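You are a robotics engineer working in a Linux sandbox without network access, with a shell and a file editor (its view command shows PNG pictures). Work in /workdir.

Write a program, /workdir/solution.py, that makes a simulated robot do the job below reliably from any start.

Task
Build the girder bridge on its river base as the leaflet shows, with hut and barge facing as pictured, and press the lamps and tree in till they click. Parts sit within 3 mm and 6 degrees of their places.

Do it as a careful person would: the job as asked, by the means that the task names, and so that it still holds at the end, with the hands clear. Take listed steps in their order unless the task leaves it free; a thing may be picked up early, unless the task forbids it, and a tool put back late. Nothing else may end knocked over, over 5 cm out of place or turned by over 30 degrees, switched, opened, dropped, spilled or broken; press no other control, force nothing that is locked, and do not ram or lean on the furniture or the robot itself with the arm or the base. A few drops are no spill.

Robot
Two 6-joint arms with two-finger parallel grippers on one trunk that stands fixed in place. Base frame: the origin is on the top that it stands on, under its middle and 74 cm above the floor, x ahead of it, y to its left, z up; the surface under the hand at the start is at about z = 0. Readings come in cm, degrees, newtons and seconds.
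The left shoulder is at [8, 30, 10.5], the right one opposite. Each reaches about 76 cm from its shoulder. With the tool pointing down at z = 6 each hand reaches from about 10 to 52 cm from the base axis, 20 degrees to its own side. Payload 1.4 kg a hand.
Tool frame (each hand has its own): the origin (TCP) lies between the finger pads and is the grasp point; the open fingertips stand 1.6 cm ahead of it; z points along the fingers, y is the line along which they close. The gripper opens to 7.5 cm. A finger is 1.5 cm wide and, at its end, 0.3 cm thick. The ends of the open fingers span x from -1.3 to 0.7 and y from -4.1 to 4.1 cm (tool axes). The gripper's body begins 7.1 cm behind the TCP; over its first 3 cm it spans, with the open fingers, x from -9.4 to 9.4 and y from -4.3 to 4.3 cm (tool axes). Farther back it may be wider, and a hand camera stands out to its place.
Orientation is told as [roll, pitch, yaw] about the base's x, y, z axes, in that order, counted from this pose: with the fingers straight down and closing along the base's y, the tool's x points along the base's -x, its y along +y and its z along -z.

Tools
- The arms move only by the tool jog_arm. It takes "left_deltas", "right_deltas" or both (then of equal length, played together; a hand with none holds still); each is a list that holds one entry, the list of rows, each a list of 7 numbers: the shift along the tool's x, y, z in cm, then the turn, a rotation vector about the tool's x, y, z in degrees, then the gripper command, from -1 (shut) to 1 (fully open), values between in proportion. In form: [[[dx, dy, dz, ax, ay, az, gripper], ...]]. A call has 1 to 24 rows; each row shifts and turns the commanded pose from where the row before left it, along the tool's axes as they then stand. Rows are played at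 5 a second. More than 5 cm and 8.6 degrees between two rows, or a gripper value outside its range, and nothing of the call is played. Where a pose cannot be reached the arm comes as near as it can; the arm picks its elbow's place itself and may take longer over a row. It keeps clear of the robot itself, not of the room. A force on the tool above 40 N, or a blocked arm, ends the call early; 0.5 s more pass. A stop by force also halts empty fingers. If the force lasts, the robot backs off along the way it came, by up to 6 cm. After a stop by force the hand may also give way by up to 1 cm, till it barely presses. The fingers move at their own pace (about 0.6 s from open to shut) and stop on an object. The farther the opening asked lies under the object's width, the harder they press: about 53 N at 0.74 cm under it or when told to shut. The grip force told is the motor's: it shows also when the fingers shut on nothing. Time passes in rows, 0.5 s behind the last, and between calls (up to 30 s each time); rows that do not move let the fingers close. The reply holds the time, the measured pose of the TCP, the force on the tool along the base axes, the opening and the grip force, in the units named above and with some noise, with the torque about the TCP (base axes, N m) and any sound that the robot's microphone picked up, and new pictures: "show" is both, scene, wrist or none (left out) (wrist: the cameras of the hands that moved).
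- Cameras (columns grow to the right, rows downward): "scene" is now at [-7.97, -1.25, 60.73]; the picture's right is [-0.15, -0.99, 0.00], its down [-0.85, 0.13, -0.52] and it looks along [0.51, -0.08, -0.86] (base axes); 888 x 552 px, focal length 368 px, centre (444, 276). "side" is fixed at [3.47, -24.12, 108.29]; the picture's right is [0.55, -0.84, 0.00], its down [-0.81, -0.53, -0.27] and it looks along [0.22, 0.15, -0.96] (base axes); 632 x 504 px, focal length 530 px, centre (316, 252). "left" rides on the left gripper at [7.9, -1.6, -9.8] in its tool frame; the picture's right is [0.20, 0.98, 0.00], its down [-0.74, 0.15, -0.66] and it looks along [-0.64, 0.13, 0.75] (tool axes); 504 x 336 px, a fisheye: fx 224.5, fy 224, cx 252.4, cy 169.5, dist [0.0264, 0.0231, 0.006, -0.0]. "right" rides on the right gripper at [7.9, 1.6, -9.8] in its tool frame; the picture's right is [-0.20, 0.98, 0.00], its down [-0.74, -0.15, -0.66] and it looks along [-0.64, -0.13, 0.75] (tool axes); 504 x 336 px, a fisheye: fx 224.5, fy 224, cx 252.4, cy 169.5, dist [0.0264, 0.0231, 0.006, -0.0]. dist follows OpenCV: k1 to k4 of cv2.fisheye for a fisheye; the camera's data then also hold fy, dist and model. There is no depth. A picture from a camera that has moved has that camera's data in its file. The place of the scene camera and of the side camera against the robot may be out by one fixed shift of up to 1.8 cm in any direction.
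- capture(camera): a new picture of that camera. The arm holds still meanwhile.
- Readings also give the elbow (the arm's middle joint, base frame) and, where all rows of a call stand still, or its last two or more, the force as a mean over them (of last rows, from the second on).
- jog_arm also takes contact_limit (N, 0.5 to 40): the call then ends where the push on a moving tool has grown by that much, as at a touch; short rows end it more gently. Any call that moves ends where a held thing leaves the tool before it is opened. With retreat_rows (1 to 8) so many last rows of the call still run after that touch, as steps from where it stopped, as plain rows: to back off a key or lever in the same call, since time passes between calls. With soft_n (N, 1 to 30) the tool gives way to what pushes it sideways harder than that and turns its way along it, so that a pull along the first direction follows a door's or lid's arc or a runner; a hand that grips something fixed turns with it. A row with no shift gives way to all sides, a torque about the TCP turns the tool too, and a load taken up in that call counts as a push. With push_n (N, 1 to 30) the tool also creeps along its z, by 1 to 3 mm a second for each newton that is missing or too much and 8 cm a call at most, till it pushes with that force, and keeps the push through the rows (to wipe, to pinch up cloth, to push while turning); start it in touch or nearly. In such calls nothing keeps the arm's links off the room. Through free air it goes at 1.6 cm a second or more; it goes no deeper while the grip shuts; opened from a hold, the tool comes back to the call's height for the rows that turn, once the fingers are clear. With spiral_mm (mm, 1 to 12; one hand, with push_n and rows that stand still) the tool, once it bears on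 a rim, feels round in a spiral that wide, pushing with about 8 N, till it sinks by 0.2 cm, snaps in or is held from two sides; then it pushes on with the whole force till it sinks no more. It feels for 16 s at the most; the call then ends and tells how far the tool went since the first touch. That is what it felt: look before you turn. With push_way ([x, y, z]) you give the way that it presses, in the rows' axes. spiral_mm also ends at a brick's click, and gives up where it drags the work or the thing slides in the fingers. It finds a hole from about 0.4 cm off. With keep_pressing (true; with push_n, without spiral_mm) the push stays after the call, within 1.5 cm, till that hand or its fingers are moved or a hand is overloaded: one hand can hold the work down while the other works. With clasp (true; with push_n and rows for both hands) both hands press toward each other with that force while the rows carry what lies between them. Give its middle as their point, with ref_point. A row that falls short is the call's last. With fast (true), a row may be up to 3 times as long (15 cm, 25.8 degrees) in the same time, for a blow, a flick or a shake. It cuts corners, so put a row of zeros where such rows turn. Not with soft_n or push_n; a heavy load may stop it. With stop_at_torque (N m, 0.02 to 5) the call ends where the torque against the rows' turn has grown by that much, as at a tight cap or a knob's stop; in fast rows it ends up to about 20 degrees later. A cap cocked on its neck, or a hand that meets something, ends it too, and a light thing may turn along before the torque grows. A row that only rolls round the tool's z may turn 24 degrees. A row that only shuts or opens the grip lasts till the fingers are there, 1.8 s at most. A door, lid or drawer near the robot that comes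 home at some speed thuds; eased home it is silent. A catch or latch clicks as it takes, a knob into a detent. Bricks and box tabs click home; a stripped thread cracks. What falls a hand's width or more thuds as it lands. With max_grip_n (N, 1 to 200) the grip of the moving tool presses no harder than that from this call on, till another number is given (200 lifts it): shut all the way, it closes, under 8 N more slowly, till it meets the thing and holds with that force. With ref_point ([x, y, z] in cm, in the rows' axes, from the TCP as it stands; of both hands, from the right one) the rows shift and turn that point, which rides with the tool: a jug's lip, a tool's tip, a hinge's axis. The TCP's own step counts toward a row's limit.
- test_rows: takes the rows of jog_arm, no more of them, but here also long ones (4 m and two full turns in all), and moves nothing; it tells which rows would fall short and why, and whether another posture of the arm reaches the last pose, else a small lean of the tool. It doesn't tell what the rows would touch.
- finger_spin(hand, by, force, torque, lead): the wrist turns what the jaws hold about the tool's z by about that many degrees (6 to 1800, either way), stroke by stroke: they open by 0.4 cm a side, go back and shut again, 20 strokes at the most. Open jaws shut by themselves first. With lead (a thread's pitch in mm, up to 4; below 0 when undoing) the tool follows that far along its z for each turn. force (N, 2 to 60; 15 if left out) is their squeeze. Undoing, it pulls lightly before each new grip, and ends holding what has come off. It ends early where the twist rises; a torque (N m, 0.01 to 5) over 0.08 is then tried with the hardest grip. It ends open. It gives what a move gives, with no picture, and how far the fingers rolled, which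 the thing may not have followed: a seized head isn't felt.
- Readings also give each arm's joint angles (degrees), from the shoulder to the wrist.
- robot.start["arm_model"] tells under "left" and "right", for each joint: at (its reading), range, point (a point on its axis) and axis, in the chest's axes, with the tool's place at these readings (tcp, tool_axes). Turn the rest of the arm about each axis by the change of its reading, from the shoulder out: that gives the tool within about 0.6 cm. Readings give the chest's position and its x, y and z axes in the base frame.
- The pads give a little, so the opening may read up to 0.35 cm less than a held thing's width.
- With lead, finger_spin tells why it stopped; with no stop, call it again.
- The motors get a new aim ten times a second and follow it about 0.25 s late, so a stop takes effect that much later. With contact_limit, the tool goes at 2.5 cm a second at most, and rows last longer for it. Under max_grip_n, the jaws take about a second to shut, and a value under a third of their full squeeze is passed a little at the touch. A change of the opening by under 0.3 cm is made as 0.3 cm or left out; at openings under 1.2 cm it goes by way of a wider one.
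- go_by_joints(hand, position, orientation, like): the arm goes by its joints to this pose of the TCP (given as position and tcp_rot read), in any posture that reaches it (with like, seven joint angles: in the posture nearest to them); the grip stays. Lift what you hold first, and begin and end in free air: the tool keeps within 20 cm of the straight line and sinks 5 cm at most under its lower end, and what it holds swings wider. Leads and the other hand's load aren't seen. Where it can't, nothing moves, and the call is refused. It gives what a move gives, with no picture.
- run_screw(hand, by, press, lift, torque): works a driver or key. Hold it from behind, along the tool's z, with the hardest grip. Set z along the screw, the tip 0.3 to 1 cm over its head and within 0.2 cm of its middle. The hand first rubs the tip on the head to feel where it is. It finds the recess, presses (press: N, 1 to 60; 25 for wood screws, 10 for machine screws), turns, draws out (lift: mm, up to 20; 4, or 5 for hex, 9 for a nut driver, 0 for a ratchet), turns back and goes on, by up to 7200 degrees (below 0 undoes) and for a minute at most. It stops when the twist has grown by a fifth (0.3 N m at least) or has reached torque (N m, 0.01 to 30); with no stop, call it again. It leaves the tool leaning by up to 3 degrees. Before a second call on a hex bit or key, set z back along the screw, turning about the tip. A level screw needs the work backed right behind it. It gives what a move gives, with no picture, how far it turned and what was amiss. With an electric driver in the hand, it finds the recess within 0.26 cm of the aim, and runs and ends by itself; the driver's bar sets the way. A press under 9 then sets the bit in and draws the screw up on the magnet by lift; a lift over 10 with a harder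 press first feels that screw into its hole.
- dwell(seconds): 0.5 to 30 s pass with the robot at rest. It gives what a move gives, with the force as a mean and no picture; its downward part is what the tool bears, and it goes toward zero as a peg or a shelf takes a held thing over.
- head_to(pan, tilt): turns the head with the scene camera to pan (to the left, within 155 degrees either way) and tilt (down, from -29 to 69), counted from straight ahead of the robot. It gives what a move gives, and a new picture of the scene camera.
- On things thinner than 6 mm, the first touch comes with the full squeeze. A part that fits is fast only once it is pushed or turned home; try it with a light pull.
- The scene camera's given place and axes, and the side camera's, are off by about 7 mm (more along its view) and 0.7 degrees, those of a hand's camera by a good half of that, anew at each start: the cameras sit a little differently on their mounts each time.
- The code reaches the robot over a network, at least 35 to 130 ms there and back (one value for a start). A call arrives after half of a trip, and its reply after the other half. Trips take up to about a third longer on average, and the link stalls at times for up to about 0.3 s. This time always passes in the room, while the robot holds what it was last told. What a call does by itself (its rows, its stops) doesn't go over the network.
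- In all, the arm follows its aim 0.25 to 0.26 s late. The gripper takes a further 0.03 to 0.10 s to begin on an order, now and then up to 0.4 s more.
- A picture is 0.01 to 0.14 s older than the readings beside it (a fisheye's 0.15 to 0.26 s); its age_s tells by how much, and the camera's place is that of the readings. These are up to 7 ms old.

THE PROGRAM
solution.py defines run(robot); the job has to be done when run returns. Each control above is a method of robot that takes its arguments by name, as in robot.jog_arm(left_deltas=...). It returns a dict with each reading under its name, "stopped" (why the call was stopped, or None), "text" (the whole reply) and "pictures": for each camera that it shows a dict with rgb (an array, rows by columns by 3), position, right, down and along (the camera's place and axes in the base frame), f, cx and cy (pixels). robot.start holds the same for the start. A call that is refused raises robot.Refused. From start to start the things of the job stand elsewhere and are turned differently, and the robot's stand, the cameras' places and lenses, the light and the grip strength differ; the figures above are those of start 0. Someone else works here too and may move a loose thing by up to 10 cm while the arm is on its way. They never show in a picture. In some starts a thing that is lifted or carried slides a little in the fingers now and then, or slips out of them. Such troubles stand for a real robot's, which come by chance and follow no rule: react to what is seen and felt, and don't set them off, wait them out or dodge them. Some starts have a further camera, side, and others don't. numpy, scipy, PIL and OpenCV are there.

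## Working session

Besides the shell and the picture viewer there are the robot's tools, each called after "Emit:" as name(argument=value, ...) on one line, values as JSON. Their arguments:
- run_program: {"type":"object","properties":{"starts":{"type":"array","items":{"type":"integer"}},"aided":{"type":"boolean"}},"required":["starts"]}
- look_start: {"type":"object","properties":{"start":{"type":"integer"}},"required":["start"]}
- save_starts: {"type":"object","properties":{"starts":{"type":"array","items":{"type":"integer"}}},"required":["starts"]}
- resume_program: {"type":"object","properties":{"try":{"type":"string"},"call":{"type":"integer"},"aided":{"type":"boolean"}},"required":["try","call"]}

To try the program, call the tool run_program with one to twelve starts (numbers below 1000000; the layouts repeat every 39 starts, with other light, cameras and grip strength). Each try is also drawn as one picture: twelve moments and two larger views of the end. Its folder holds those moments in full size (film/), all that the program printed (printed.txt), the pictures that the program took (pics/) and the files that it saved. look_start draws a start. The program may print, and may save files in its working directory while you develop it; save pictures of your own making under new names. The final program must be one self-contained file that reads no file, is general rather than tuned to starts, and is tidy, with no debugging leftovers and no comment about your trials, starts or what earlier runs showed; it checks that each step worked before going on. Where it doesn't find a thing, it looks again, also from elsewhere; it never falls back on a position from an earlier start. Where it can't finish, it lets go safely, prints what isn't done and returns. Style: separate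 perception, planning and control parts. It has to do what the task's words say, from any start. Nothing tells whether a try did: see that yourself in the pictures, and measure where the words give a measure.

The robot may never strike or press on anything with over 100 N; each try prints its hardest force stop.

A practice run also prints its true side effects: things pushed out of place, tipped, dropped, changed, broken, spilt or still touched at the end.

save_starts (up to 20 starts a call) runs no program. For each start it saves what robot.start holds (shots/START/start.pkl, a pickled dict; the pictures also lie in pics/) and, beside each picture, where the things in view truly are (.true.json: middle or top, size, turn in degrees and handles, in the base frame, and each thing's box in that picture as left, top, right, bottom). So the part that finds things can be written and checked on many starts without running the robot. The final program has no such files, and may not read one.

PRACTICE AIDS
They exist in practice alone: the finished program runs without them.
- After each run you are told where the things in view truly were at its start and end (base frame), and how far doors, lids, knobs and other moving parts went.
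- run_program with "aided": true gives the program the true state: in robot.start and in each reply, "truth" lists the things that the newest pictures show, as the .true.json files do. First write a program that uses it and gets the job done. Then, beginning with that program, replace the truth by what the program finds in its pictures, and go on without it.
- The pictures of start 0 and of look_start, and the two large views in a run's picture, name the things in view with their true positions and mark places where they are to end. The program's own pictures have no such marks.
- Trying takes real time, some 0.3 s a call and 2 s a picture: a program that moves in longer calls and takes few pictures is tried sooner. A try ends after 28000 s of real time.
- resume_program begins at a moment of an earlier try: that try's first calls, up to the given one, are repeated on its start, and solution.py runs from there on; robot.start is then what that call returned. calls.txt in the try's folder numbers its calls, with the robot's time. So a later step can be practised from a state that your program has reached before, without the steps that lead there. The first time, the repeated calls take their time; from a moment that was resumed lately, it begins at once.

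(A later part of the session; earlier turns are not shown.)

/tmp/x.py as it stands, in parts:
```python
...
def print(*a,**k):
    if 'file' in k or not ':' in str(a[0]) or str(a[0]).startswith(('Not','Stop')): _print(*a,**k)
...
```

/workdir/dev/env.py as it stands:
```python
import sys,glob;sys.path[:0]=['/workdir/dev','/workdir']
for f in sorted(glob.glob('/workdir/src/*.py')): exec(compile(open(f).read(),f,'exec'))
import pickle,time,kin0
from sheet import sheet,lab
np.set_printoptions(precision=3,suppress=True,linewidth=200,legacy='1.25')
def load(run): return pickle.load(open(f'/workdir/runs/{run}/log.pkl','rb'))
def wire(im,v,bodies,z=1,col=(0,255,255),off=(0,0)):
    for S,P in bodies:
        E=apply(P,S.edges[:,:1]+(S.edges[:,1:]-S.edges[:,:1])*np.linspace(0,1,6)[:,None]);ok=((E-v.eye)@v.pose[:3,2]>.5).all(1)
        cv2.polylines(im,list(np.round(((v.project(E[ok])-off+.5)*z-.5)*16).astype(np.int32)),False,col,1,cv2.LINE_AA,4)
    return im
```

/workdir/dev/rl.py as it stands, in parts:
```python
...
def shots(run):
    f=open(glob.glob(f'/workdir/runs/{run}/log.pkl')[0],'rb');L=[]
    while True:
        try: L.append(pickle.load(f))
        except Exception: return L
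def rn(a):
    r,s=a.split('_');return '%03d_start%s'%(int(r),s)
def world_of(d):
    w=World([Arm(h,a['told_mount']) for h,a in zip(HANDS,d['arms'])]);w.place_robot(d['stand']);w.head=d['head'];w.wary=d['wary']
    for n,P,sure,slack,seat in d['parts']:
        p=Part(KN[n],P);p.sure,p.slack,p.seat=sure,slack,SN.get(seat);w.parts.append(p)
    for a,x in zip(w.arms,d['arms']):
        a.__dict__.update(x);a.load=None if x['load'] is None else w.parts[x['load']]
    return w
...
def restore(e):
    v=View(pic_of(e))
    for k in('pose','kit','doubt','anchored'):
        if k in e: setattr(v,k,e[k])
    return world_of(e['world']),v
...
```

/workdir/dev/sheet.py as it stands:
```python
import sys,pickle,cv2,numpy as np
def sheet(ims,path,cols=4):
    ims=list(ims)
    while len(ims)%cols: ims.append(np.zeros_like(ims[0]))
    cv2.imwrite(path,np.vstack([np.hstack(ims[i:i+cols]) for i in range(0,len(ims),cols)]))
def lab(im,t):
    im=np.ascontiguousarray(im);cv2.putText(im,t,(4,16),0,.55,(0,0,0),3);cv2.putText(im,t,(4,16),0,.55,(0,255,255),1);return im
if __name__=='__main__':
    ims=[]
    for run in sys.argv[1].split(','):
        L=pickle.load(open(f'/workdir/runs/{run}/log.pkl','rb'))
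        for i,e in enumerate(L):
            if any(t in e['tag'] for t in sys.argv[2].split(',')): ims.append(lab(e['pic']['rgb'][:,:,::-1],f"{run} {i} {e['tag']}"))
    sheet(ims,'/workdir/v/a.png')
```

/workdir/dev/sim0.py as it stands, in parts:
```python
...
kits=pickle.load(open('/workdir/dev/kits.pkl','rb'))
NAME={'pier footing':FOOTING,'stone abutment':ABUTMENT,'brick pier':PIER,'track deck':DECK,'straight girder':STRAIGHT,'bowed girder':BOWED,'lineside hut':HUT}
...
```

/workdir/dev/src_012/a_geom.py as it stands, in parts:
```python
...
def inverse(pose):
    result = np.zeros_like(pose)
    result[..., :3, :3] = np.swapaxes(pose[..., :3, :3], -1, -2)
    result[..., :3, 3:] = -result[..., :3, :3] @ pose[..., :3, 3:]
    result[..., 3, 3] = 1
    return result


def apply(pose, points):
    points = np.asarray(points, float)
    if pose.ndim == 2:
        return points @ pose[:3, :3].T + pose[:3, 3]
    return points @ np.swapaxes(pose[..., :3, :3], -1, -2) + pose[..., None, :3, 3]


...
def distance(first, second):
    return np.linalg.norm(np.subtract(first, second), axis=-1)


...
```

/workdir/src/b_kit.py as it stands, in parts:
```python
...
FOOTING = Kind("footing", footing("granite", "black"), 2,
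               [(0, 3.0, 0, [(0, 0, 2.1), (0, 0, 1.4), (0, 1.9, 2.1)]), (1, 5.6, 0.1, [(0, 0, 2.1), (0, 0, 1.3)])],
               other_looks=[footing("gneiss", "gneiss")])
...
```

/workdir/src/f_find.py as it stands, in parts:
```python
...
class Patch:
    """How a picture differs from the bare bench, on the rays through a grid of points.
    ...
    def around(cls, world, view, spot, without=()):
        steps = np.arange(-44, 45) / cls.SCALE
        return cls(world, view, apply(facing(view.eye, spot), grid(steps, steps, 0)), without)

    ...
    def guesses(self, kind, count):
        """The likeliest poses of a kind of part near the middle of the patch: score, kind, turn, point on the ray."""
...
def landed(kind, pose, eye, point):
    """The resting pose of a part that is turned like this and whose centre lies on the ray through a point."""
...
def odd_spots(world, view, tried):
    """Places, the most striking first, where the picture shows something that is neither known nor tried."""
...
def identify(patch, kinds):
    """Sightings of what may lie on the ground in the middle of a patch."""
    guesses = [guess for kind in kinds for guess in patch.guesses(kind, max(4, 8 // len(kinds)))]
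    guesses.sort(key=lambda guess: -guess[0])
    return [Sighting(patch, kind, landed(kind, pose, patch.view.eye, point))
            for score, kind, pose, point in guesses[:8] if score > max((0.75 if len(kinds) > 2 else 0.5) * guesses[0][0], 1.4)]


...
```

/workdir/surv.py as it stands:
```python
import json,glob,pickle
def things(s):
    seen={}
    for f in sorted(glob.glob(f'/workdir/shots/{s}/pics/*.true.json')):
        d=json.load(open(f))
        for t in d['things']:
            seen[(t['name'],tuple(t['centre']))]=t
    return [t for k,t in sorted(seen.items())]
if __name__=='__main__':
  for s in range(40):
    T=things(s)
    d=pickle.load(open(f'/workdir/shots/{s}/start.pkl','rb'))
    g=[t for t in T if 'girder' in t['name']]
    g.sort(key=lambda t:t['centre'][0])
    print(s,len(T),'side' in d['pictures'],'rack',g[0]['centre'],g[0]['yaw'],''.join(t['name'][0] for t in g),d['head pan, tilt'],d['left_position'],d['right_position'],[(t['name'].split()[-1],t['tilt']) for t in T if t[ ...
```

```bash
cd /workdir/dev; cat > t70.py <<'P'
from rl import *
L=shots(rn('14_145'))
c=np.array([-12,-43.5,1.9])
for i in (7,8,28,41,42,53,62,74,75):
    w,v=restore(L[i]);w.parts=[p for p in world_of(L[26]['world']).parts if p.sure]
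    S=odd_spots(w,v,[]);d=distance(S,c)
    for s in S[d<4.5]:
        p=Patch.around(w,v,s);g=p.guesses(FOOTING,8)
        print(i,(s-c)[:2].round(1),'guess',[(round(float(x[0]),1),round(float(distance(apply(landed(FOOTING,x[2],v.eye,x[3]),FOOTING.shape.centre),c)),1)) for x in g],max([(round(s.score,1),round(s.trust,2)) for s in identify(p,[FOOTING])],default=None))
P
python t70.py; cd ..; d=runs/014_start139; awk '/^PLAN/{exit} {print}' $d/log.txt | grep -E "FOUND|APPRAISE|picture|SETBACK" | cut -c1-120 | sed -n '25,140p' | grep -v "^    picture.*[lt] cpu"
```

```text
7 [-1.9  0.7] guess [(1.6, 1.4), (1.5, 2.6), (1.4, 0.1), (1.4, 1.2), (1.3, 4.0), (1.3, 3.4), (1.3, 2.6), (1.3, 1.4)] (3.5, 0.65)
8 [ 2.1 -0.9] guess [(2.8, 0.1), (2.2, 2.3), (2.1, 2.5), (1.9, 2.5), (1.9, 1.2), (1.9, 2.3), (1.8, 2.6), (1.8, 2.7)] (6.9, 0.73)
28 [ 0.5 -1.7] guess [(1.9, 0.2), (1.4, 2.4), (1.1, 2.4), (1.1, 1.2), (1.1, 2.4), (1.1, 1.2), (1.1, 2.3), (1.0, 5.0)] (2.8, 0.56)
41 [ 2.5 -0.9] guess [(3.7, 0.4), (3.4, 3.8), (3.4, 3.5), (3.2, 3.8), (3.1, 1.3), (3.0, 1.2), (2.9, 0.7), (2.9, 3.8)] (7.0, 0.71)
42 [-0.3 -0.5] guess [(2.5, 0.1), (2.5, 3.2), (2.3, 3.2), (2.1, 3.3), (2.0, 3.1), (2.0, 1.0), (2.0, 1.1), (2.0, 2.3)] (6.6, 0.72)
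53 [-2.3  1.1] guess [(1.9, 0.3), (1.8, 3.3), (1.7, 2.5), (1.7, 1.0), (1.6, 2.4), (1.6, 4.4), (1.6, 3.9), (1.6, 4.7)] (4.0, 0.65)
53 [ 2.1 -1.3] guess [(2.3, 0.2), (1.9, 2.9), (1.9, 0.7), (1.9, 1.4), (1.8, 2.0), (1.8, 1.7), (1.8, 1.3), (1.7, 3.4)] (4.7, 0.66)
62 [ 2.1 -1.7] guess [(2.9, 0.4), (1.7, 0.7), (1.7, 3.6), (1.6, 1.6), (1.6, 5.0), (1.6, 5.0), (1.5, 2.8), (1.5, 4.7)] (6.7, 0.63)
62 [-1.5  1.5] guess [(1.9, 3.8), (1.9, 3.1), (1.9, 2.9), (1.8, 3.5), (1.8, 3.6), (1.8, 3.4), (1.8, 2.7), (1.8, 2.7)] (1.0, 0.27)
74 [ 1.3 -1.3] guess [(1.6, 0.2), (1.1, 1.6), (1.1, 1.6), (1.0, 4.0), (0.9, 4.0), (0.9, 2.1), (0.9, 1.2), (0.9, 1.8)] (3.6, 0.68)
75 [-1.9 -0.1] guess [(3.1, 3.1), (3.0, 3.1), (2.8, 2.5), (2.8, 0.5), (2.7, 0.4), (2.6, 2.4), (2.6, 1.7), (2.6, 2.4)] (8.0, 0.73)
  FOUND tree [ 6.8 36.   5.2] t1 q0.62
  FOUND footing [ 22.5 -22.3   2.8] t91 q0.41
  FOUND footing [ 15.  -21.5   2.9] t99 q0.59
  FOUND lamp [-16.6  24.7   5.4] t0 q0.60
  APPRAISE 1 dec -> deck [-17.6   0.5   1.6] t1 trust 0.76 lead 1.74
  APPRAISE 1 dec -> deck [-18.1  18.2   1.6] t1 trust 0.73 lead 2.88
  APPRAISE 1 dec -> deck [-20.2 -16.2   1.6] t0 trust 0.72 lead 1.57
  APPRAISE 1 foo -> footing [-11.1 -36.3   2.2] t0 trust 0.80 lead 1.75
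  APPRAISE 1 lam -> lamp [-16.1  25.5   4.7] t0 trust 0.78 lead 1.86
  APPRAISE 1 str -> straight girder [-16.4  35.3   2.4] t0 trust 0.76 lead 1.53
  APPRAISE 1 bow -> bowed girder [-12.8  34.9   3.6] t2 trust 0.83 lead 2.03
  APPRAISE 1 str -> straight girder [-8.8 35.3  2.4] t0 trust 0.84 lead 1.68
  APPRAISE 1 str -> straight girder [-5.  35.3  2.4] t1 trust 0.87 lead 1.93
  APPRAISE 1 bow -> bowed girder [-1.2 35.3  3. ] t1 trust 0.82 lead 1.71
  APPRAISE 1 tre -> tree [ 6.9 36.   5.3] t1 trust 0.82 lead 2.33
  APPRAISE 1 str -> straight girder [ 2.8 35.2  2.4] t0 trust 0.76 lead 1.57
  APPRAISE 1 bar -> barge [14.7 30.7  1.5] t0 trust 0.72 lead 2.24
  APPRAISE 1 pie -> pier [-24.1 -34.3   1.4] t83 trust 0.66 lead 1.71
  APPRAISE 1 abu -> abutment [-13.6 -44.8   4.3] t0 trust 0.69 lead 1.56
  APPRAISE 1 pie -> pier [-27.9 -43.    2.8] t0 trust 0.78 lead 2.99
  APPRAISE 1 foo -> lamp [ 16.1 -22.    0.6] t91 trust 0.24 lead 1.10
  APPRAISE 1 lam -> lamp [-11.1  25.5   4.8] t0 trust 0.80 lead 2.91
  APPRAISE 1 abu -> abutment [  3.8 -40.8   5.2] t0 trust 0.78 lead 1.68
  APPRAISE 1 foo -> footing [ 25.3 -22.8   1.5] t90 trust 0.43 lead 1.07
  APPRAISE 2 foo -> footing [ 27.4 -23.    1.6] t86 trust 0.41 lead 1.11
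  APPRAISE 3 foo -> footing [ 27.5 -23.    1.5] t85 trust 0.40 lead 1.64
  FOUND footing [-18.5  43.3   1.5] t97 q0.42
  FOUND hut [-23.5  29.4   2.2] t1 q0.44
  APPRAISE 1 hut -> hut [-23.5  29.3   2.1] t2 trust 0.54 lead 1.39
  APPRAISE 2 hut -> hut [-23.5  29.3   2.1] t2 trust 0.50 lead 1.29
  APPRAISE 3 hut -> hut [-23.4  29.4   2. ] t5 trust 0.55 lead 1.46
  APPRAISE 1 foo -> footing [-18.9  43.    1.4] t106 trust 0.24 lead 1.70
    picture 25 None cpu 84
  FOUND footing [ 22.  -22.5   2.9] t90 q0.31
  APPRAISE 1 foo -> footing [ 25.9 -23.5   1.6] t85 trust 0.35 lead 1.20
  APPRAISE 2 foo -> footing [ 26.9 -23.    2.8] t90 trust 0.36 lead 1.00
    picture 28 None cpu 95
  FOUND footing [ 22.1 -22.9   2.7] t92 q0.30
  FOUND footing [ 25.9 -43.    1.5] t90 q0.31
  APPRAISE 1 foo -> footing [ 26.8 -46.2   1.6] t92 trust 0.27 lead 1.19
  APPRAISE 1 foo -> footing [ 25.1 -20.4   1.3] t178 trust 0.40 lead 1.82
  APPRAISE 2 foo -> footing [ 22.9 -22.8   2.6] t80 trust 0.42 lead 1.15
  APPRAISE 3 foo -> footing [ 28.7 -21.5   1.4] t89 trust 0.30 lead 1.33
  FOUND footing [26.3 18.9  2.9] t93 q0.41
  APPRAISE 1 foo -> footing [31.2 17.8  1.3] t170 trust 0.41 lead 1.47
  APPRAISE 2 foo -> footing [27.2 20.1  2.8] t90 trust 0.44 lead 1.34
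  APPRAISE 3 foo -> footing [27.6 20.7  2.8] t96 trust 0.39 lead 1.55
  FOUND footing [29.6 15.3  2.7] t78 q0.43
  FOUND footing [ 4.6 29.5  2.5] t91 q0.48
  FOUND footing [ 9.2 31.7  2.4] t91 q0.44
  APPRAISE 1 foo -> footing [ 7.5 25.3  2.5] t177 trust 0.26 lead 1.37
  APPRAISE 1 foo -> footing [ 9.1 28.1  2.5] t102 trust 0.24 lead 1.58
  APPRAISE 1 foo -> footing [27.6 18.5  2.8] t91 trust 0.40 lead 1.43
  APPRAISE 2 foo -> footing [26.2 20.3  2.9] t90 trust 0.44 lead 1.89
  APPRAISE 3 foo -> footing [26.1 20.3  2.9] t91 trust 0.34 lead 1.51
  FOUND footing [ 25.  -41.8   2.8] t92 q0.45
  FOUND footing [ 10.7 -35.5   2.3] t78 q0.52
  APPRAISE 1 foo -> footing [ 11.5 -34.9   1.8] t8 trust 0.45 lead 1.48
  APPRAISE 1 foo -> footing [ 27.8 -44.5   1.6] t89 trust 0.29 lead 8.12
  APPRAISE 2 foo -> footing [ 11.6 -34.9   1.7] t4 trust 0.44 lead 1.57
  APPRAISE 3 foo -> footing [ 11.1 -34.8   1.9] t29 trust 0.62 lead 3.52
```

```bash
cd /workdir; cat src/b_kit.py
```

```text
# ======================================================================================================
# The kit, the bench and the robot
# ======================================================================================================

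# Each paint's colour on faces that look up and on faces that look sideways. "motley" is any colour at all.
PAINTS = dict(
    motley=((190, 183, 170), (170, 163, 150)), table=((154, 147, 129), (60, 60, 55)),
    board=((220, 180, 110), (74, 50, 20)), beech=((170, 112, 58), (58, 27, 5)),
    grass=((140, 155, 64), (40, 55, 20)), water=((70, 125, 145), (30, 50, 60)),
    plywood=((212, 182, 132), (70, 60, 40)), black=((32, 27, 22), (11, 8, 4)),
    ring=((150, 110, 30), (100, 70, 15)), brass=((215, 165, 65), (115, 70, 12)),
    concrete=((214, 198, 176), (118, 104, 82)), granite=((90, 82, 68), (50, 42, 30)),
    gneiss=((178, 166, 150), (102, 94, 80)),
    stone=((190, 164, 120), (95, 75, 45)), ballast=((120, 104, 84), (60, 55, 45)),
    sleeper=((52, 38, 28), (16, 10, 6)), rail=((200, 190, 165), (70, 55, 35)),
    brick=((178, 114, 84), (70, 36, 22)), steel=((155, 143, 126), (20, 16, 8)),
    green=((58, 108, 54), (8, 30, 8)), blue=((48, 90, 162), (5, 16, 44)),
    slate=((78, 79, 83), (22, 20, 16)), planks=((222, 200, 155), (128, 104, 66)),
    yellow=((225, 175, 35), (140, 85, 8)), white=((235, 225, 210), (140, 130, 115)),
    fir=((55, 100, 45), (8, 24, 8)), bark=((80, 44, 22), (30, 12, 5)),
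    glass=((200, 180, 110), (140, 114, 60)), finger=((56, 52, 48), (28, 24, 19)))
PAINT = {name: number for number, name in enumerate(PAINTS)}
COLOURS = np.array(list(PAINTS.values()), np.float32)

# The kit's frame has its origin on the table under the middle of the river base; the bridge runs along its y.
BOARD_TOP, RACK_TOP, BASE_TOP, SOCKET, PIN = 0.92, 1.73, 2.65, 0.8, 0.7
BRIDGE_X, FRONT_X, ABUTMENT_Y, PIER_Y, SPAN, SLOT_Y, HUT_Y = 2.8, -4.5, 17.3, 5.5, 11.0, 2.35, 16.5
CABLES_Y = -48
LAMP_HOLES, TREE_HOLE = ((-4.8, 11.2), (-4.8, -11.2)), (-4.5, -16.8)
RACK_SLOTS = [shift(-16.3 + 3.8 * n, 35.2, RACK_TOP - SOCKET) @ turn(2, 90 * DEG) for n in range(6)]
HOLDER_HOLES = [shift(-16.3 + 5.5 * n, 25.5, RACK_TOP - PIN) for n in range(3)]
BASE_HOLES = [shift(*hole, BASE_TOP - PIN) for hole in (*LAMP_HOLES, TREE_HOLE)]


def river_base():
    def socket(x, y, length, width):
        return block(about(x, length + 0.09), about(y, width + 0.09), (BASE_TOP - 0.73, BASE_TOP + 0.003),
                     "black", "plywood")

    height = (BOARD_TOP, BASE_TOP)
    solids = [block(15, (9, 20), height, "black", "grass",
                    [socket(BRIDGE_X, ABUTMENT_Y, 5.6, 4.4), socket(FRONT_X, HUT_Y, 2.4, 3.4)]),
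              block(15, (-20, -9), height, "black", "grass", [socket(BRIDGE_X, -ABUTMENT_Y, 5.6, 4.4)]),
              block(15, 18, height, "black", "water",
                    [socket(BRIDGE_X, y, 5.6, 3) for y in (PIER_Y, -PIER_Y)] + [socket(FRONT_X, 0, 2.2, 5.2)])]
    for place in (*LAMP_HOLES, TREE_HOLE):
        solids += [lathe([(0.7, BASE_TOP - 0.1), (0.7, BASE_TOP + 0.01)], "ring", place),
                   lathe([(0.35, BASE_TOP - 0.1), (0.35, BASE_TOP + 0.02)], "black", place)]
    shape = Shape(solids, [])
    shore = (np.abs(shape.edges[:, 0, 1]) == 9) & (shape.edges[:, 0, 1] == shape.edges[:, 1, 1])
    shape.edges, shape.edge_normals = shape.edges[~shore], shape.edge_normals[~shore]
    return shape


BASE = river_base()
TABLE = Shape([block((-47.9, 31.8), (-150, 55.7), (-20, 0), "table")])
BOARD = Shape([block((-21, 10), 84, (-5, BOARD_TOP), "board")])
RACKS = Shape([block((-17.72, 4.08), (31, 39.4), (BOARD_TOP, RACK_TOP), "beech"),
               block((-17.72, -3.8), (24.1, 26.9), (BOARD_TOP, RACK_TOP), "beech")])
LEAFLET = Shape([block((0, 0.8), 42, (0, 30.3), "motley"), block((0.8, 4), 40, (0, 18), "motley")])
ROOM = Shape([block((32, 60), 400, (-80, 150), "motley"), block((5, 32), 400, (58, 70), "motley"),
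              block((16, 31), (-150, -48), (0, 8), "motley"), block((16, 31), (-150, -54), (8, 17), "motley"),
              block((7.1, 16), (-150, -53), (0, 7.4), "motley"), block((12, 25), 42, (-5, 0.5), "motley")])
BENCH = [(BASE, np.eye(4)), (RACKS, np.eye(4)), (BOARD, np.eye(4)), (TABLE, np.eye(4)), (ROOM, np.eye(4)),
         (LEAFLET, shift(x=10.3) @ turn(1, 22 * DEG))]


def ground_height(x, y):
    """The height of table, board, racks or river base at places in the kit's frame."""
    height = np.zeros(np.shape(x))
    for low, high in (*BOARD.boxes, *RACKS.boxes, *BASE.boxes):
        height = np.where((x > low[0]) & (x < high[0]) & (y > low[1]) & (y < high[1]), high[2], height)
    return height


def peg(x, z):
    shank = lattice(about(x, 0.6), about(0, 0.6), (z, z + 0.65))
    return Solid(np.vstack([shank, lattice(about(x, 0.32), about(0, 0.32), [z + 0.8])]), "brass")


def track(ends, sleepers, z):
    return ([block(ends, about(y, 0.12), (z + 0.17, z + 0.42), "rail") for y in (-0.875, 0.875)]
            + [block(about(x, 0.3), 2.9, (z, z + 0.17), "sleeper") for x in sleepers])


def footing(paint, inside):
    return Shape([plinth(3, 5.6, 2.6, paint, "concrete", [block(1.9, 4.3, (1.8, 2.603), inside, paint)])])


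def girder(heights, paint):
    outline = [(-5.2, SOCKET), (5.2, SOCKET), *zip(np.linspace(-5.2, 5.2, len(heights)), heights)]
    return Shape([plinth(7, 0.4, SOCKET, paint), Solid([(x, y, z) for x, z in outline for y in (-0.35, 0.35)], paint)])


class Kind:
    """A sort of part, in a frame with the origin under the middle of its foot.

    turns is the number of turns about z that leave it the same. Each grip is the axis along which the fingers
    close, the width between them, a cost, and the points where the middle of the fingertips may be. other_looks
    are the same shape in other paints.
    """

    def __init__(self, name, shape, turns, grips, depth=SOCKET, lift=2.0, other_looks=()):
        self.lift, self.looks = lift, (shape, *other_looks)
        self.name, self.shape, self.grips, self.depth, self.round = name, shape, grips, depth, turns > 2
        self.symmetries = turn(2, np.arange(turns) * 2 * math.pi / turns)
        middles = [(solid.points.min(axis=0) + solid.points.max(axis=0)) / 2 for solid in shape.solids]
        self.mass_centre = np.average(middles, axis=0, weights=[solid.volume for solid in shape.solids])
        self.rests, self.steady_rests = [], []
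        self._find_rests()

    def _find_rests(self):
        """Lists the poses in which it can lie on level ground, with its mass centre over the origin."""
        planes = ConvexHull(self.shape.points).equations
        heights = -(planes[:, :3] @ self.mass_centre + planes[:, 3])
        for down, height in sorted(zip(planes[:, :3], heights), key=lambda pair: pair[1]):
            cosines = planes[:, :3] @ down
            others = np.abs(cosines) < 0.9999
            margin = np.min((heights - height * cosines)[others] / np.sqrt(1 - cosines[others] ** 2)) / height
            twins = self.symmetries[:, :3, :3] @ down
            if (margin > 0.22 or down[2] < -0.999) and all((twins @ r[2, :3]).min() > -0.98 for r in self.rests):
                self.rests.append(self.levelled(shift(z=height) @ upright(-down) @ shift(*-self.mass_centre)))
                self.steady_rests += self.rests[-1:] * int(margin > 0.22)

    def levelled(self, pose):
        """The same pose, but a round part that lies is spun about its axis until its y is level."""
        lying = self.round and pose[2, 2] < 0.9
        return pose @ turn(2, math.atan2(pose[2, 1], pose[2, 0])) if lying else pose

    def settled(self, pose):
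        """The pose in which it comes to rest if it is lowered on to the ground, tipping over any step."""
        middle = apply(pose, self.mass_centre)
        points = apply(pose, self.shape.edges[:, :1] + np.diff(self.shape.edges, axis=1) * np.linspace(0, 1, 25)[:, None])
        points = points.reshape(-1, 3) - middle
        points = points[points[:, 2] < points[:, 2].min() + 0.8]
        tips = np.array([twist([0, 0, 0, size * math.cos(way), size * math.sin(way), 0])
                         for size in (0.4 * DEG, 2 * DEG) for way in np.arange(24) * 15 * DEG] + [np.eye(4)])
        tipped = shift(*middle)
        on_level_ground = np.ptp(ground_height(*apply(tipped, points).T[:2])) == 0
        for _ in range(30):
            trials = shift(*middle) @ tips[-1 if on_level_ground else 0:] @ frame(tipped[:3, :3])
            x, y, z = apply(trials, points).T
            rises = (ground_height(x, y) - z).max(axis=0)
            tipped = trials[rises.argmin()]
            if rises.min() > rises[-1] - 1e-4:
                break
        return shift(z=rises.min()) @ tipped @ shift(*-middle) @ pose

    def reversed(self, pose):
        """The pose with back and front exchanged."""
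        return pose @ shift(*2 * self.shape.centre[:2]) @ turn(2, math.pi)

    def nearest_twin(self, pose, other):
        """Of the poses that look the same as the first, the one that is turned most like the other."""
        if self.round:
            relative = inverse(pose) @ other
            return pose @ turn(2, math.atan2(relative[1, 0] - relative[0, 1], relative[0, 0] + relative[1, 1]))
        twins = pose @ self.symmetries
        return twins[angle_between(twins, other).argmin()]


FOOTING = Kind("footing", footing("granite", "black"), 2,
               [(0, 3.0, 0, [(0, 0, 2.1), (0, 0, 1.4), (0, 1.9, 2.1)]), (1, 5.6, 0.1, [(0, 0, 2.1), (0, 0, 1.3)])],
               other_looks=[footing("gneiss", "gneiss")])
ABUTMENT = Kind("abutment", Shape([
    plinth(4.4, 5.6, 6.44, "stone"), block(4.4, 5.6, (6.44, 6.8), "concrete"), peg(1.5, 6.8),
    block((-2.2, 0.7), 5.6, (6.8, 7.83), "stone", "ballast"), *track((-2.2, 0.7), np.linspace(-1.84, 0.34, 4), 7.83),
    *(block((-2.2, 0.7), about(y, 0.5), (7.83, 8.7), "stone", "concrete") for y in (-2.55, 2.55))], [6.8]), 1,
    [(0, 4.4, 0, [(0, 0, 5.4), (0, 0, 3.8), (0, 0, 2.2), (0, 2, 5.8), (0, -2, 5.8)]),
     (1, 5.6, 0, [(0, 0, 5.8), (0, 0, 4.0), (0, 0, 2.2)]), (1, 5.6, 1, [(-0.75, 0, 8)])])
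PIER = Kind("pier", Shape([
    plinth(1.8, 4.2, 4.45, "brick"), block(2.8, 5, (4.45, 5), "concrete"), peg(0.7, 5), peg(-0.7, 5)], [4.45, 5]), 2,
    [(0, 2.8, 0.6, [(0, y, 4.62) for y in (0, 1.2, 2, 2.4)]), (1, 5.0, 1, [(0, 0, 4.65), (0.4, 0, 4.65)]),
     (0, 1.8, 0, [(0, 1.2, 2.4), (0, 0, 1)]), (1, 4.2, 0, [(0.3, 0, 2.3), (0, 0, 1)])])
DECK = Kind("deck", Shape([
    block(10.9, 5.8, (0, 1), "steel", None,
          [block(about(x, 0.76), 0.7, (-0.003, 1.003), "steel") for x in (-4.8, 4.8)]
          + [block(7.1, about(y, 0.5), (-0.003, 1.003), "steel") for y in (-SLOT_Y, SLOT_Y)]),
    *track(10.9, np.linspace(-3.75, 3.75, 12), 1)], [1, 1.17]), 2,
    [(1, 5.8, 0, [(x, 0, z) for x in (0, 3.5) for z in (0.95, 1.15, 0.3)]), (2, 1.42, 1, [(4.5, 0, 0.71)])],
    lift=3.0)
STRAIGHT = Kind("straight girder", girder([3, 3], "green"), 2,
                [(1, 0.7, 0, [(x, 0, 2.2) for x in (0, 2, 4.2)]), (2, 3.0, 1, lattice((-2.7, 2.7), (0.6, 0.75), [1.5])),
                 (2, 2.2, 1, lattice((-4.6, 4.6), (0.6, 0.75), [1.9]))])
BOWED = Kind("bowed girder", girder(4.2 - 1.8 * np.linspace(-1, 1, 11) ** 2, "blue"), 2,
             [(1, 0.7, 0, [(0, 0, 2.9), (0, 0, 2.2), (2, 0, 2.2), (4.2, 0, 2)]),
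              (2, 4.2, 1, lattice([0], (0.6, 0.75), [2.1])), (2, 4.0, 1.5, lattice((-2.1, 2.1), (0.6, 0.75), [2]))])
HUT = Kind("hut", Shape([
    plinth(3.4, 2.4, 0.8, "concrete"), block(3.4, 2.4, (0.8, 3.2), "planks"),
    Solid(np.vstack([lattice(about(0, 3.7), about(0, 2.7), [3.2]), lattice(about(0, 3.7), [0], [4.2])]), "slate"),
    block((-1.2, -0.3), (-1.22, -1.1), (0.8, 2.9), "sleeper"), block((0.3, 1.3), (-1.22, -1.1), (1.87, 2.8), "slate")],
    [3.2]), 1,
    [(0, 3.7, 0, [(0, 0, 3.1), (0, 0.4, 3.3), (0, -0.4, 3.3)]), (1, 2.7, 1, [(0, 0, 2.7)]),
     (0, 3.4, 0, [(0, 0, 1), (0, 0.5, 2.1), (0, -0.5, 2.1)]), (1, 2.44, 0, [(0, 0, 1), (0.9, 0, 2.1), (-0.9, 0, 2.1)])])
BARGE = Kind("barge", Shape([
    plinth(5.2, 2.2, 0.8, "black"),
    Solid(np.vstack([lattice((-2.92, 2.38), about(0, 2.22), (0.8, 1.8)), lattice([3.6], [0], (0.8, 1.8))]), "yellow"),
    block((-0.6, 2.17), 1.54, (1.7, 1.94), "slate"), block((-2.62, -1), 1.62, (1.8, 2.98), "white"),
    block((-2.64, -0.98), 1.2, (2.46, 2.87), "black")], [1.8]), 1,
    [(1, 2.22, 0, [(0, 0, 1.85), (0, 0, 2.05), (0, 0, 1.2), (-2, 0, 1.85)]),
     (0, 1.66, 0.5, [(-1.81, 0, 2.9), (-1.81, 0, 3.1)]), (1, 1.62, 1, [(-1.81, 0, 2.9), (-1.81, 0, 3.2)]),
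     (2, 3.0, 1, [(-1.8, 0.3, 1.5), (-1.8, -0.3, 1.5)])])
LAMP = Kind("lamp", Shape([
    lathe([(0.2, 0), (0.33, 0.15), (0.33, PIN)], "brass"), lathe([(0.68, PIN), (0.68, 1.95)], "black"),
    lathe([(0.12, 1.95), (0.12, 6.15)], "black"), lathe([(0.18, 6.15), (0.4, 6.93)], "glass"),
    lathe([(0.46, 6.93), (0.03, 7.4)], "black")], [PIN, 1.95, 6.15]), 24,
    [(1, 1.38, 0, [(0, 0, 1.75), (0, 0, 1.95), (0.35, 0, 1.7), (0.55, 0, 1.4)]),
     (1, 0.85, 6, [(0.2, 0, 6.8), (0.55, 0, 6.8)])], PIN)
TREE = Kind("tree", Shape([
    lathe([(0.2, 0), (0.33, 0.15), (0.33, PIN)], "brass"), lathe([(0.68, PIN), (0.68, 1.95)], "bark"),
    lathe([(0.2, 1.95), (0.2, 3.2)], "bark"),
    *(lathe([(1.59 - 0.263 * n, 3.2 + 1.07 * n), (0.02, min(5.4 + 1.07 * n, 8.35))], "fir") for n in range(4))]), 24,
    [(1, 3.22, 0.5, [(0, 0, 3.0)]), (1, 1.38, 0, [(0, 0, 1.4), (0, 0, 1.75)]), (1, 1.38, 1, [(0.5, 0, 1.4)]),
     (1, 2.13, 8, [(0.3, 0, 5.45)])], PIN)
GIRDERS = (STRAIGHT, BOWED)
KINDS = (FOOTING, ABUTMENT, PIER, DECK, STRAIGHT, BOWED, BARGE, HUT, LAMP, TREE)


class Seat:
    """A place in the finished model: the leaflet's step, what goes there, where, and the seats that carry it."""

    def __init__(self, step, kind, name, place, yaw_deg, hosts=()):
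        self.step, self.kind, self.hosts = step, kind, hosts
        self.name, self.pose = f"{name} {kind.name}".strip(), shift(*place) @ turn(2, yaw_deg * DEG)


def leaflet_seats():
    """The hut's door faces the front, and the barge's bow points to the right."""
    floor, sides = BASE_TOP - SOCKET, (("left", 1), ("right", -1))
    footings = [Seat(2, FOOTING, name, (BRIDGE_X, side * PIER_Y, floor), 90) for name, side in sides]
    abutments = [Seat(3, ABUTMENT, name, (BRIDGE_X, side * ABUTMENT_Y, floor), -90 * side) for name, side in sides]
    piers = [Seat(4, PIER, name, (BRIDGE_X, side * PIER_Y, floor + 1.8), 90, [host])
             for (name, side), host in zip(sides, footings)]
    bearers = [abutments[0], *piers, abutments[1]]
    seats = footings + abutments + piers
    for number, name in enumerate(("left", "middle", "right")):
        y = (1 - number) * SPAN
        deck = Seat(5, DECK, name, (BRIDGE_X, y, floor + 6.8), 90, bearers[number:number + 2])
        step, kind = (7, BOWED) if name == "middle" else (6, STRAIGHT)
        seats += [deck] + [Seat(step, kind, f"{edge} {name}", (BRIDGE_X + x, y, floor + 7), 90, [deck])
                           for edge, x in (("rear", SLOT_Y), ("front", -SLOT_Y))]
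    seats += [Seat(8, BARGE, "", (FRONT_X, 0, floor), -90), Seat(8, HUT, "", (FRONT_X, HUT_Y, floor), -90)]
    seats += [Seat(9, LAMP, name, (*hole, BASE_TOP - PIN), 0) for (name, _), hole in zip(sides, LAMP_HOLES)]
    return sorted(seats + [Seat(9, TREE, "", (*TREE_HOLE, BASE_TOP - PIN), 0)], key=lambda seat: seat.step)


SEATS = leaflet_seats()

# Sections through a finger from its tip back: z, x of its rear edge, and its inner and outer face beyond the gap.
FINGER_SECTIONS = np.array([(1.55, -0.45, 0.01, 0.27), (0.5, -1.46, 0.01, 0.48), (-1, -2.83, 0.08, 0.73),
                            (-2.1, -3.82, 0.15, 1.17), (-3.2, -4.92, 0.22, 1.64), (-4.3, -7.6, 0.6, 2.3),
                            (-4.7, -9.4, 0.7, 2.45), (-7, -9.4, 0.7, 2.45)])
FINGER_FRONT, FINGERTIP, WIDEST = 0.61, np.array([-0.1, 0, 0.75]), 7.5


def finger(side):
    rings = [[(x, side * y, z) for x in (FINGER_FRONT, rear) for y in faces] for z, rear, *faces in FINGER_SECTIONS]
    shape = Shape([Solid(front + back, "finger") for front, back in itertools.pairwise(rings)])
    heights = shape.edges[:, :, 2]
    outline = (heights.min(axis=1) > -3.3) & ((np.ptp(heights, axis=1) > 0.1) | (heights[:, 0] > 1))
    shape.edges, shape.edge_normals = shape.edges[outline], shape.edge_normals[outline]
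    return shape


def casing(*boxes):
    return Shape([block(*box, "motley") for box in boxes])


FINGERS = (finger(1), finger(-1))
LINKS = (casing(((-3.8, 5.5), 9, (-4.5, 3.5))),
         casing((6, 6.4, (3, 23)), (6.8, 9.6, (20, 29.8))),
         casing(((-8.8, 2), 9.6, (-3, 8)), ((-8.8, -3), 6.6, (8, 27.6))),
         casing(((-3, 3), 8, (-3, 3)), ((-9.6, -2), 6.4, (0, 10.6))),
         casing((6, 6, (-3.5, 8.2))),
         casing(((-9.5, 0.7), 8.6, (-8.7, -6.9)), ((-9.5, -6), 3, (-11, -8.7)), ((-2, 8), 4, (-12.4, -11))))
CAMERA = casing((2.4, 2.4, (-2.4, -0.05)))
BARRED = (casing(*(((1.5, 10.5), about(y, 22.4), (-5, 6.9)) for y in (-30, 30))), casing((9, 7.4, (-4.5, 23))))
ARM_SHAPES = (*LINKS, CAMERA, *FINGERS)
ARM_FOOT = casing((7.4, 20, (-5, 0.5)), (7.6, 7.6, (0, 6)))
TRUNK = [(casing((10.6, 10.6, (-5, 2)), (7.6, 8, (2, 11))), np.eye(4)),
         (casing((4.5, 4.5, (0, 46))), shift(z=10) @ turn(1, -19 * DEG))]
```

```bash
cd /workdir; cat src/c_world.py; d=runs/014_start139; awk '/^PLAN/{exit} {print}' $d/log.txt | grep -E "FOUND|APPRAISE|picture" | grep -B1 -E "APPRAISE . foo -> footing \[ ?2[0-9]" | grep picture | awk '{print $2}' | tr '\n' ' '
```

```text
class Part:
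    """A part that has been sighted. It is sure once a close look has confirmed it.

    slack is how far off its pose may be, seat where it has been built in, clarity how well the head's camera last
    saw it, and views are the close looks that it has had while in doubt.
    """

    def __init__(self, kind, pose):
        self.kind, self.pose, self.clarity = kind, pose, 0.0
        self.question()

    def question(self):
        self.sure, self.slack, self.seat, self.views = False, 1.0, None, []

    def settle_in(self, seat):
        self.pose, self.seat, self.slack = seat.pose, seat, 0.05

    @property
    def centre(self):
        return apply(self.pose, self.kind.shape.centre)


class World:
    """All that is known of the room.

    stand is the robot's base frame, and head what turns the told pose of the head's camera into its true one.
    While parts are sought (wary), all the air just above the table counts as taken.
    """

    LOW_AIR = casing((300, 300, (0, 10)))

    def __init__(self, arms):
        self.arms, self.parts, self.wary = arms, [], True
        self.stand, self.head = np.eye(4), None

    def place_robot(self, stand):
        self.stand = stand
        for arm in self.arms:
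            arm.stand = stand

    def fixtures(self):
        trunk = self.stand @ shift(*np.mean([arm.errors[:2] for arm in self.arms], axis=0))
        return (BENCH + [(shape, trunk @ pose) for shape, pose in TRUNK]
                + [(ARM_FOOT, self.stand @ shift(*arm.foot[:2, 3] + arm.errors[:2])) for arm in self.arms])

    def bodies(self, without=()):
        """Everything that shows in pictures, but for the given arms, parts and shapes."""
        return ([body for arm in self.arms if arm not in without for body in arm.bodies() if body[0] not in without]
                + [(part.kind.shape, part.pose) for part in self.parts if part not in without]
                + [body for body in self.fixtures() if body[0] not in without])

    def obstacles(self, without=(), parked=False):
        """Everything that an arm can run into, as (shape, pose, padding), with the arms as they are or parked."""
        return ([(*body, 0.0) for body in self.fixtures() + [(self.LOW_AIR, np.eye(4))] * self.wary if body[0] not in without]
                + [(*body, 0.5) for arm in self.arms if arm not in without
                   for body in arm.bodies(arm.parked if parked else None)]
                + [(part.kind.shape, part.pose, part.slack) for part in self.parts if part not in without])

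    def loose(self, kind=None):
        return [part for part in self.parts if part.sure and part.seat is None and kind in (None, part.kind)]

    def doubtful(self):
        return [part for part in self.parts if not part.sure]

    def seated(self, seat):
        return next((part for part in self.parts if part.seat is seat), None)

    def holder(self, part):
        return next((arm for arm in self.arms if arm.load is part), None)

    def vacant(self, slot, but_for=()):
        return all(distance(part.pose[:3, 3], slot[:3, 3]) > 1.8 for part in self.parts if part not in but_for)

    def missing(self, besides=()):
        """The kinds of which the bridge needs more than the sure parts and some others."""
        found = [part.kind for part in self.parts if part.sure or part in besides]
        return [kind for kind in KINDS if found.count(kind) < sum(seat.kind is kind for seat in SEATS)]
16 17 18 26 27 29 30 31 32 35 36 41 42 43 
```

```bash
cd /workdir/dev; python rl.py 14_139:16,18,27,31,35,42; cat > t71.py <<'P'
from sim0 import *
C=[]
for s in range(39):
    S=inverse(kits[s]['K'])
    for t in surv.things(s):
        if t['name'] in NAME or 'barge' in t['name']: C.append((*apply(S,t['centre']).round(1),s,t['name']))
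C.sort();print(C[-12:]);print(C[:4]);C.sort(key=lambda c:c[1]);print(C[:5],C[-5:])
P
python t71.py | sed 's/np.float64//g'
```

```text
[(18.5, -29.9, 4.4, 21, 'stone abutment'), (18.5, -27.3, 2.9, 16, 'brick pier'), (19.6, -27.0, 4.4, 15, 'stone abutment'), (19.6, 27.0, 2.1, 7, 'lineside hut'), (20.3, -29.2, 1.3, 8, 'pier footing'), (21.1, -30.7, 4.4, 34, 'stone abutment'), (21.2, -28.3, 1.3, 26, 'pier footing'), (21.6, -30.1, 4.4, 37, 'stone abutment'), (21.7, -26.9, 4.4, 33, 'stone abutment'), (22.2, 29.6, 2.1, 26, 'lineside hut'), (22.3, 27.9, 2.1, 11, 'lineside hut'), (22.8, -28.4, 4.4, 30, 'stone abutment')]
[(-36.7, 20.9, 0.7, 2, 'track deck'), (-34.9, 26.2, 0.7, 5, 'track deck'), (-34.6, -18.4, 2.9, 29, 'brick pier'), (-33.7, 12.3, 0.7, 19, 'track deck')]
[(-9.4, -51.5, 2.6, 27, 'stone abutment'), (-14.0, -50.4, 2.6, 21, 'stone abutment'), (-6.8, -49.4, 2.5, 10, 'stone abutment'), (2.3, -48.9, 2.9, 23, 'stone abutment'), (-22.1, -48.1, 2.9, 26, 'brick pier')] [(5.1, 44.5, 2.1, 25, 'lineside hut'), (-11.4, 45.9, 2.1, 19, 'lineside hut'), (2.1, 48.2, 2.1, 21, 'lineside hut'), (1.5, 50.4, 2.1, 8, 'lineside hut'), (-10.6, 50.8, 2.1, 12, 'lineside hut')]
```

View /workdir/v/a.png

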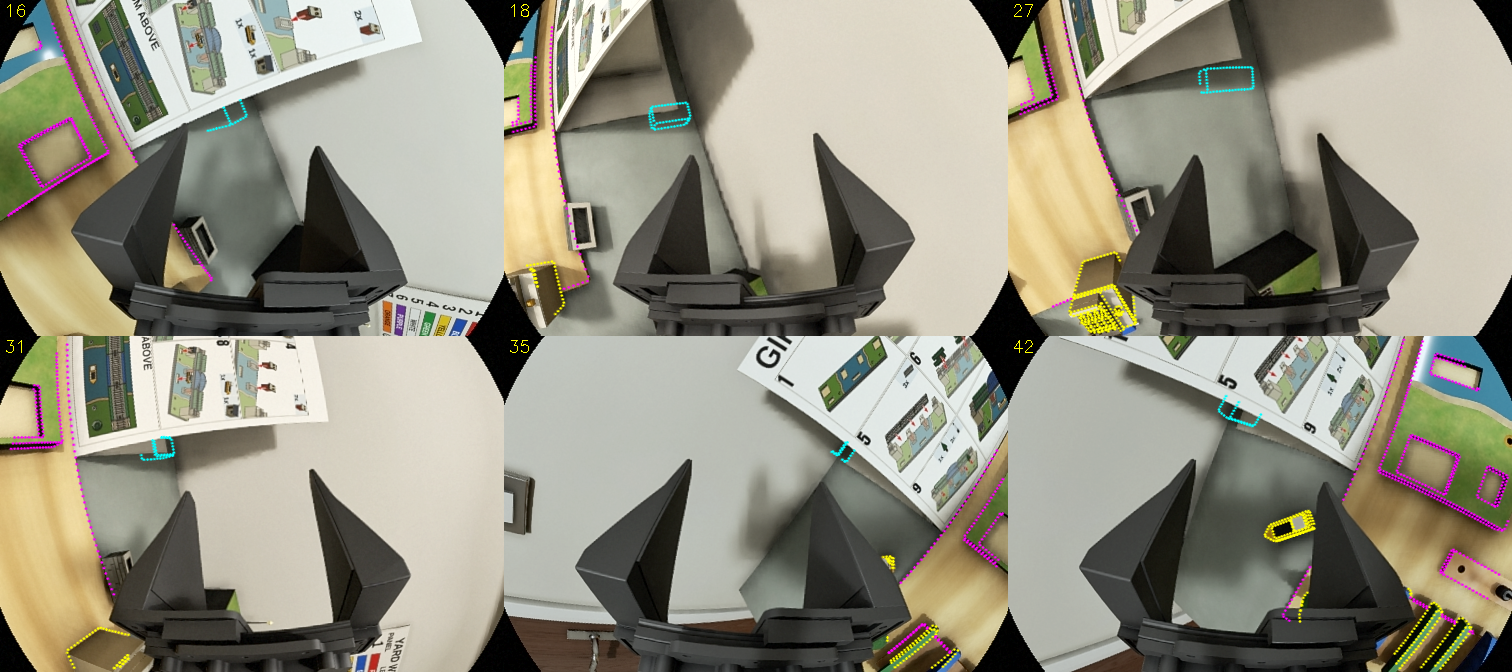

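```bash
cd /workdir; cat dev/ed.py | head -30; cat dev/env.py; cat src/h_rig.py
```

```text
def sub(path,a,b,n=1):
    path='/workdir/src/'+[f for f in __import__('os').listdir('/workdir/src') if f.startswith(path)][0] if '/' not in path else path
    s=open(path).read(); assert s.count(a)>=1,(path,a); assert n==0 or s.count(a)==1,('many',path,a); open(path,'w').write(s.replace(a,b))
def between(path,a,b,new):
    path='/workdir/src/'+[f for f in __import__('os').listdir('/workdir/src') if f.startswith(path)][0] if '/' not in path else path
    s=open(path).read(); i=s.index(a); j=s.index(b,i+1) if b else len(s); open(path,'w').write(s[:i]+new+s[j:])
import sys,glob;sys.path[:0]=['/workdir/dev','/workdir']
for f in sorted(glob.glob('/workdir/src/*.py')): exec(compile(open(f).read(),f,'exec'))
import pickle,time,kin0
from sheet import sheet,lab
np.set_printoptions(precision=3,suppress=True,linewidth=200,legacy='1.25')
def load(run): return pickle.load(open(f'/workdir/runs/{run}/log.pkl','rb'))
def wire(im,v,bodies,z=1,col=(0,255,255),off=(0,0)):
    for S,P in bodies:
        E=apply(P,S.edges[:,:1]+(S.edges[:,1:]-S.edges[:,:1])*np.linspace(0,1,6)[:,None]);ok=((E-v.eye)@v.pose[:3,2]>.5).all(1)
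        cv2.polylines(im,list(np.round(((v.project(E[ok])-off+.5)*z-.5)*16).astype(np.int32)),False,col,1,cv2.LINE_AA,4)
    return im
# ======================================================================================================
# Control
# ======================================================================================================

class Setback(Exception):
    """A step has not gone as planned, so the builder has to look and plan again."""


def told_tool(reply, hand):
    roll, pitch, yaw = np.array(reply[f"{hand}_tcp_rot"]) * DEG
    return shift(*reply[f"{hand}_position"]) @ turn(2, yaw) @ turn(1, pitch) @ turn(0, roll) @ turn(1, math.pi)


def within_reach(arm, joints):
    if arm.leeway(joints).min() < -12 * DEG:
        raise Setback("a pose is out of reach")
    return arm.feasible(joints)


class Rig:
    """Moves the robot, and keeps the world's arms in step with its readings."""

    GIVE = np.array([0.045, 0.045, 0.028])  # cm by which a command is shifted to take off a newton

    def __init__(self, robot):
        self.robot = robot
        self.world = World([Arm(hand, inverse(told_tool(robot.start, hand)) @ View(robot.start["pictures"][hand]).pose)
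                            for hand in HANDS])
        self.openings, self.clicked = dict.fromkeys(self.world.arms, WIDEST), False
        self.read(robot.start)

    def read(self, reply):
        self.reply = self.listen(reply)
        for arm in self.world.arms:
            arm.joints, arm.gap = arm.told_joints(told_tool(reply, arm.hand)), reply[f"{arm.hand}_finger_gap"]
            if arm.load:
                arm.load.pose = arm.tool @ arm.hold

    def listen(self, reply):
        for sound in re.findall("snap|click|pop", " ".join(re.findall("heard:.*", reply.get("text", "")))):
            self.clicked = sound != "pop"
        return reply

    def force(self, arm):
        """The force on the tool, in the kit's axes."""
        force = self.reply.get(f"{arm.hand}_mean force", self.reply[f"{arm.hand}_ft_force"])
        return arm.stand[:3, :3] @ force

    def play(self, arm, joints=(), still=0, **options):
        """Passes through the joint angles, one row each, and rests for some rows. Tells why it stopped, if it did."""
        poses = arm.told_tool(np.vstack([arm.joints, *joints]))
        steps = [untwist(step) for step in inverse(poses[:-1]) @ poses[1:]] + [np.zeros(6)] * still
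        rows = [[*step[:3].tolist(), *(step[3:] / DEG).tolist(), 2 * float(self.openings[arm]) / WIDEST - 1]
                for step in steps]
        for start in range(0, len(rows), 24):
            try:
                self.read(self.robot.jog_arm(**{f"{arm.hand}_deltas": [rows[start:start + 24]]}, **options))
            except self.robot.Refused as refusal:
                raise Setback(str(refusal)) from refusal
            if arm.load and arm.gap < 0.12:
                raise Setback(f"the {arm.load.kind.name} has left the fingers")
            trouble = self.reply["stopped"] or ("out of reach" if "out of reach" in self.reply["text"] else None)
            if trouble:
                return trouble
        return None

    def grip(self, arm, opening):
        if abs(opening - self.openings[arm]) > 0.05:
            self.openings[arm] = opening
            self.play(arm, still=2)

    def slide(self, arm, *tools, pace=1.0, still=2, **options):
        """Takes the tool through some poses on straight lines, at so many cm a row."""
        poses = [arm.tool]
        for tool in tools:
            start, step = poses[-1], untwist(inverse(poses[-1]) @ tool)
            rows = math.ceil(max(np.linalg.norm(step[:3]) / pace, np.linalg.norm(step[3:]) / (4 * DEG), 1))
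            poses += [start @ twist(step * row / rows) for row in range(1, rows + 1)]
        joints = arm.joints_for(np.array(poses))
        joints = joints[1:] + arm.joints - joints[0]
        return self.play(arm, within_reach(arm, joints), still, **options)

    def reach(self, arm, *tools, tolerance):
        """Slides, and then makes up for what the soft joints have left of the way."""
        for way in (tools, tools[-1:], tools[-1:]):
            if distance(arm.tool[:3, 3], tools[-1][:3, 3]) > tolerance:
                stopped = self.slide(arm, *way, pace=0.8)
                if stopped:
                    raise Setback(stopped)

    def lift(self, arm, tool):
        if self.slide(arm, shift(z=1) @ arm.tool, tool, pace=0.5, contact_limit=15):
            raise Setback(f"the {arm.load.kind.name} does not come up")

    def press(self, arm):
        """Presses the load down harder and harder, until it clicks or the push goes astray, and eases off again."""
        for newtons in (15, 22, 29):
            self.play(arm, still=10, push_n=newtons, push_way=(-arm.tool[2, :3]).tolist())
            if self.clicked or np.linalg.norm(self.force(arm)[:2]) > 9:
                break
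        self.ease(arm, UP)

    def ease(self, arm, axes=1):
        """Takes back what push there is on the tool, along all axes or only some."""
        for _ in range(9):
            force = axes * self.force(arm)
            if np.linalg.norm(force) > 6.5:
                self.slide(arm, shift(*self.GIVE * force) @ arm.tool, pace=0.25, still=3)

    def travel(self, arm, goal, opening=None):
        """Takes the arm to some joint angles on a free way. An empty hand arrives with the given opening."""
        if opening and opening < arm.gap and not arm.load:
            self.grip(arm, opening)
        path = Way(self.world, arm, within_reach(arm, goal)).shortest(5 if arm.load else 1)
        if path is None:
            raise Setback("there is no free way")
        self.follow(arm, path)
        if opening and not arm.load:
            self.grip(arm, opening)

    def follow(self, arm, path):
        for number, joints in enumerate(path, 1):
            poses = arm.told_tool(np.linspace(arm.joints, joints, 12))
            effort = max(joint_distance(arm.joints, joints) / 6, angle_between(poses[1:], poses[:-1]).max() / DEG)
            rows = int((1.7 if arm.load else 1) * (effort + 2 * effort ** 0.5) + 1)
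            shares = (1 - np.cos(np.linspace(0, math.pi, rows + 1)[1:, None])) / 2
            stopped = self.play(arm, arm.joints + shares * (joints - arm.joints), 2 * (number == len(path)), fast=True)
            if stopped:
                raise Setback(stopped)

    def unfold(self, arm):
        """Draws the hand up and in, and parks the arm. That needs no knowledge of the room."""
        self.follow(arm, [np.array([arm.joints[0], *TUCKED[0], 0]), arm.parked])

    def park(self, arm):
        if joint_distance(arm.joints, arm.parked) > 3:
            self.travel(arm, arm.parked)

    def make_way(self, arm):
        for other in self.world.arms:
            if other is not arm:
                self.park(other)

    def gaze(self, pan, tilt=57):
        self.read(self.robot.head_to(pan=float(pan), tilt=tilt))
        return scene_view(self.world, self.reply["pictures"]["scene"])

    def look(self, arm, bent=False):
        reply = self.listen(self.robot.capture(camera=arm.hand))
        return wrist_view(self.world, arm, reply["pictures"][arm.hand], bent)
```

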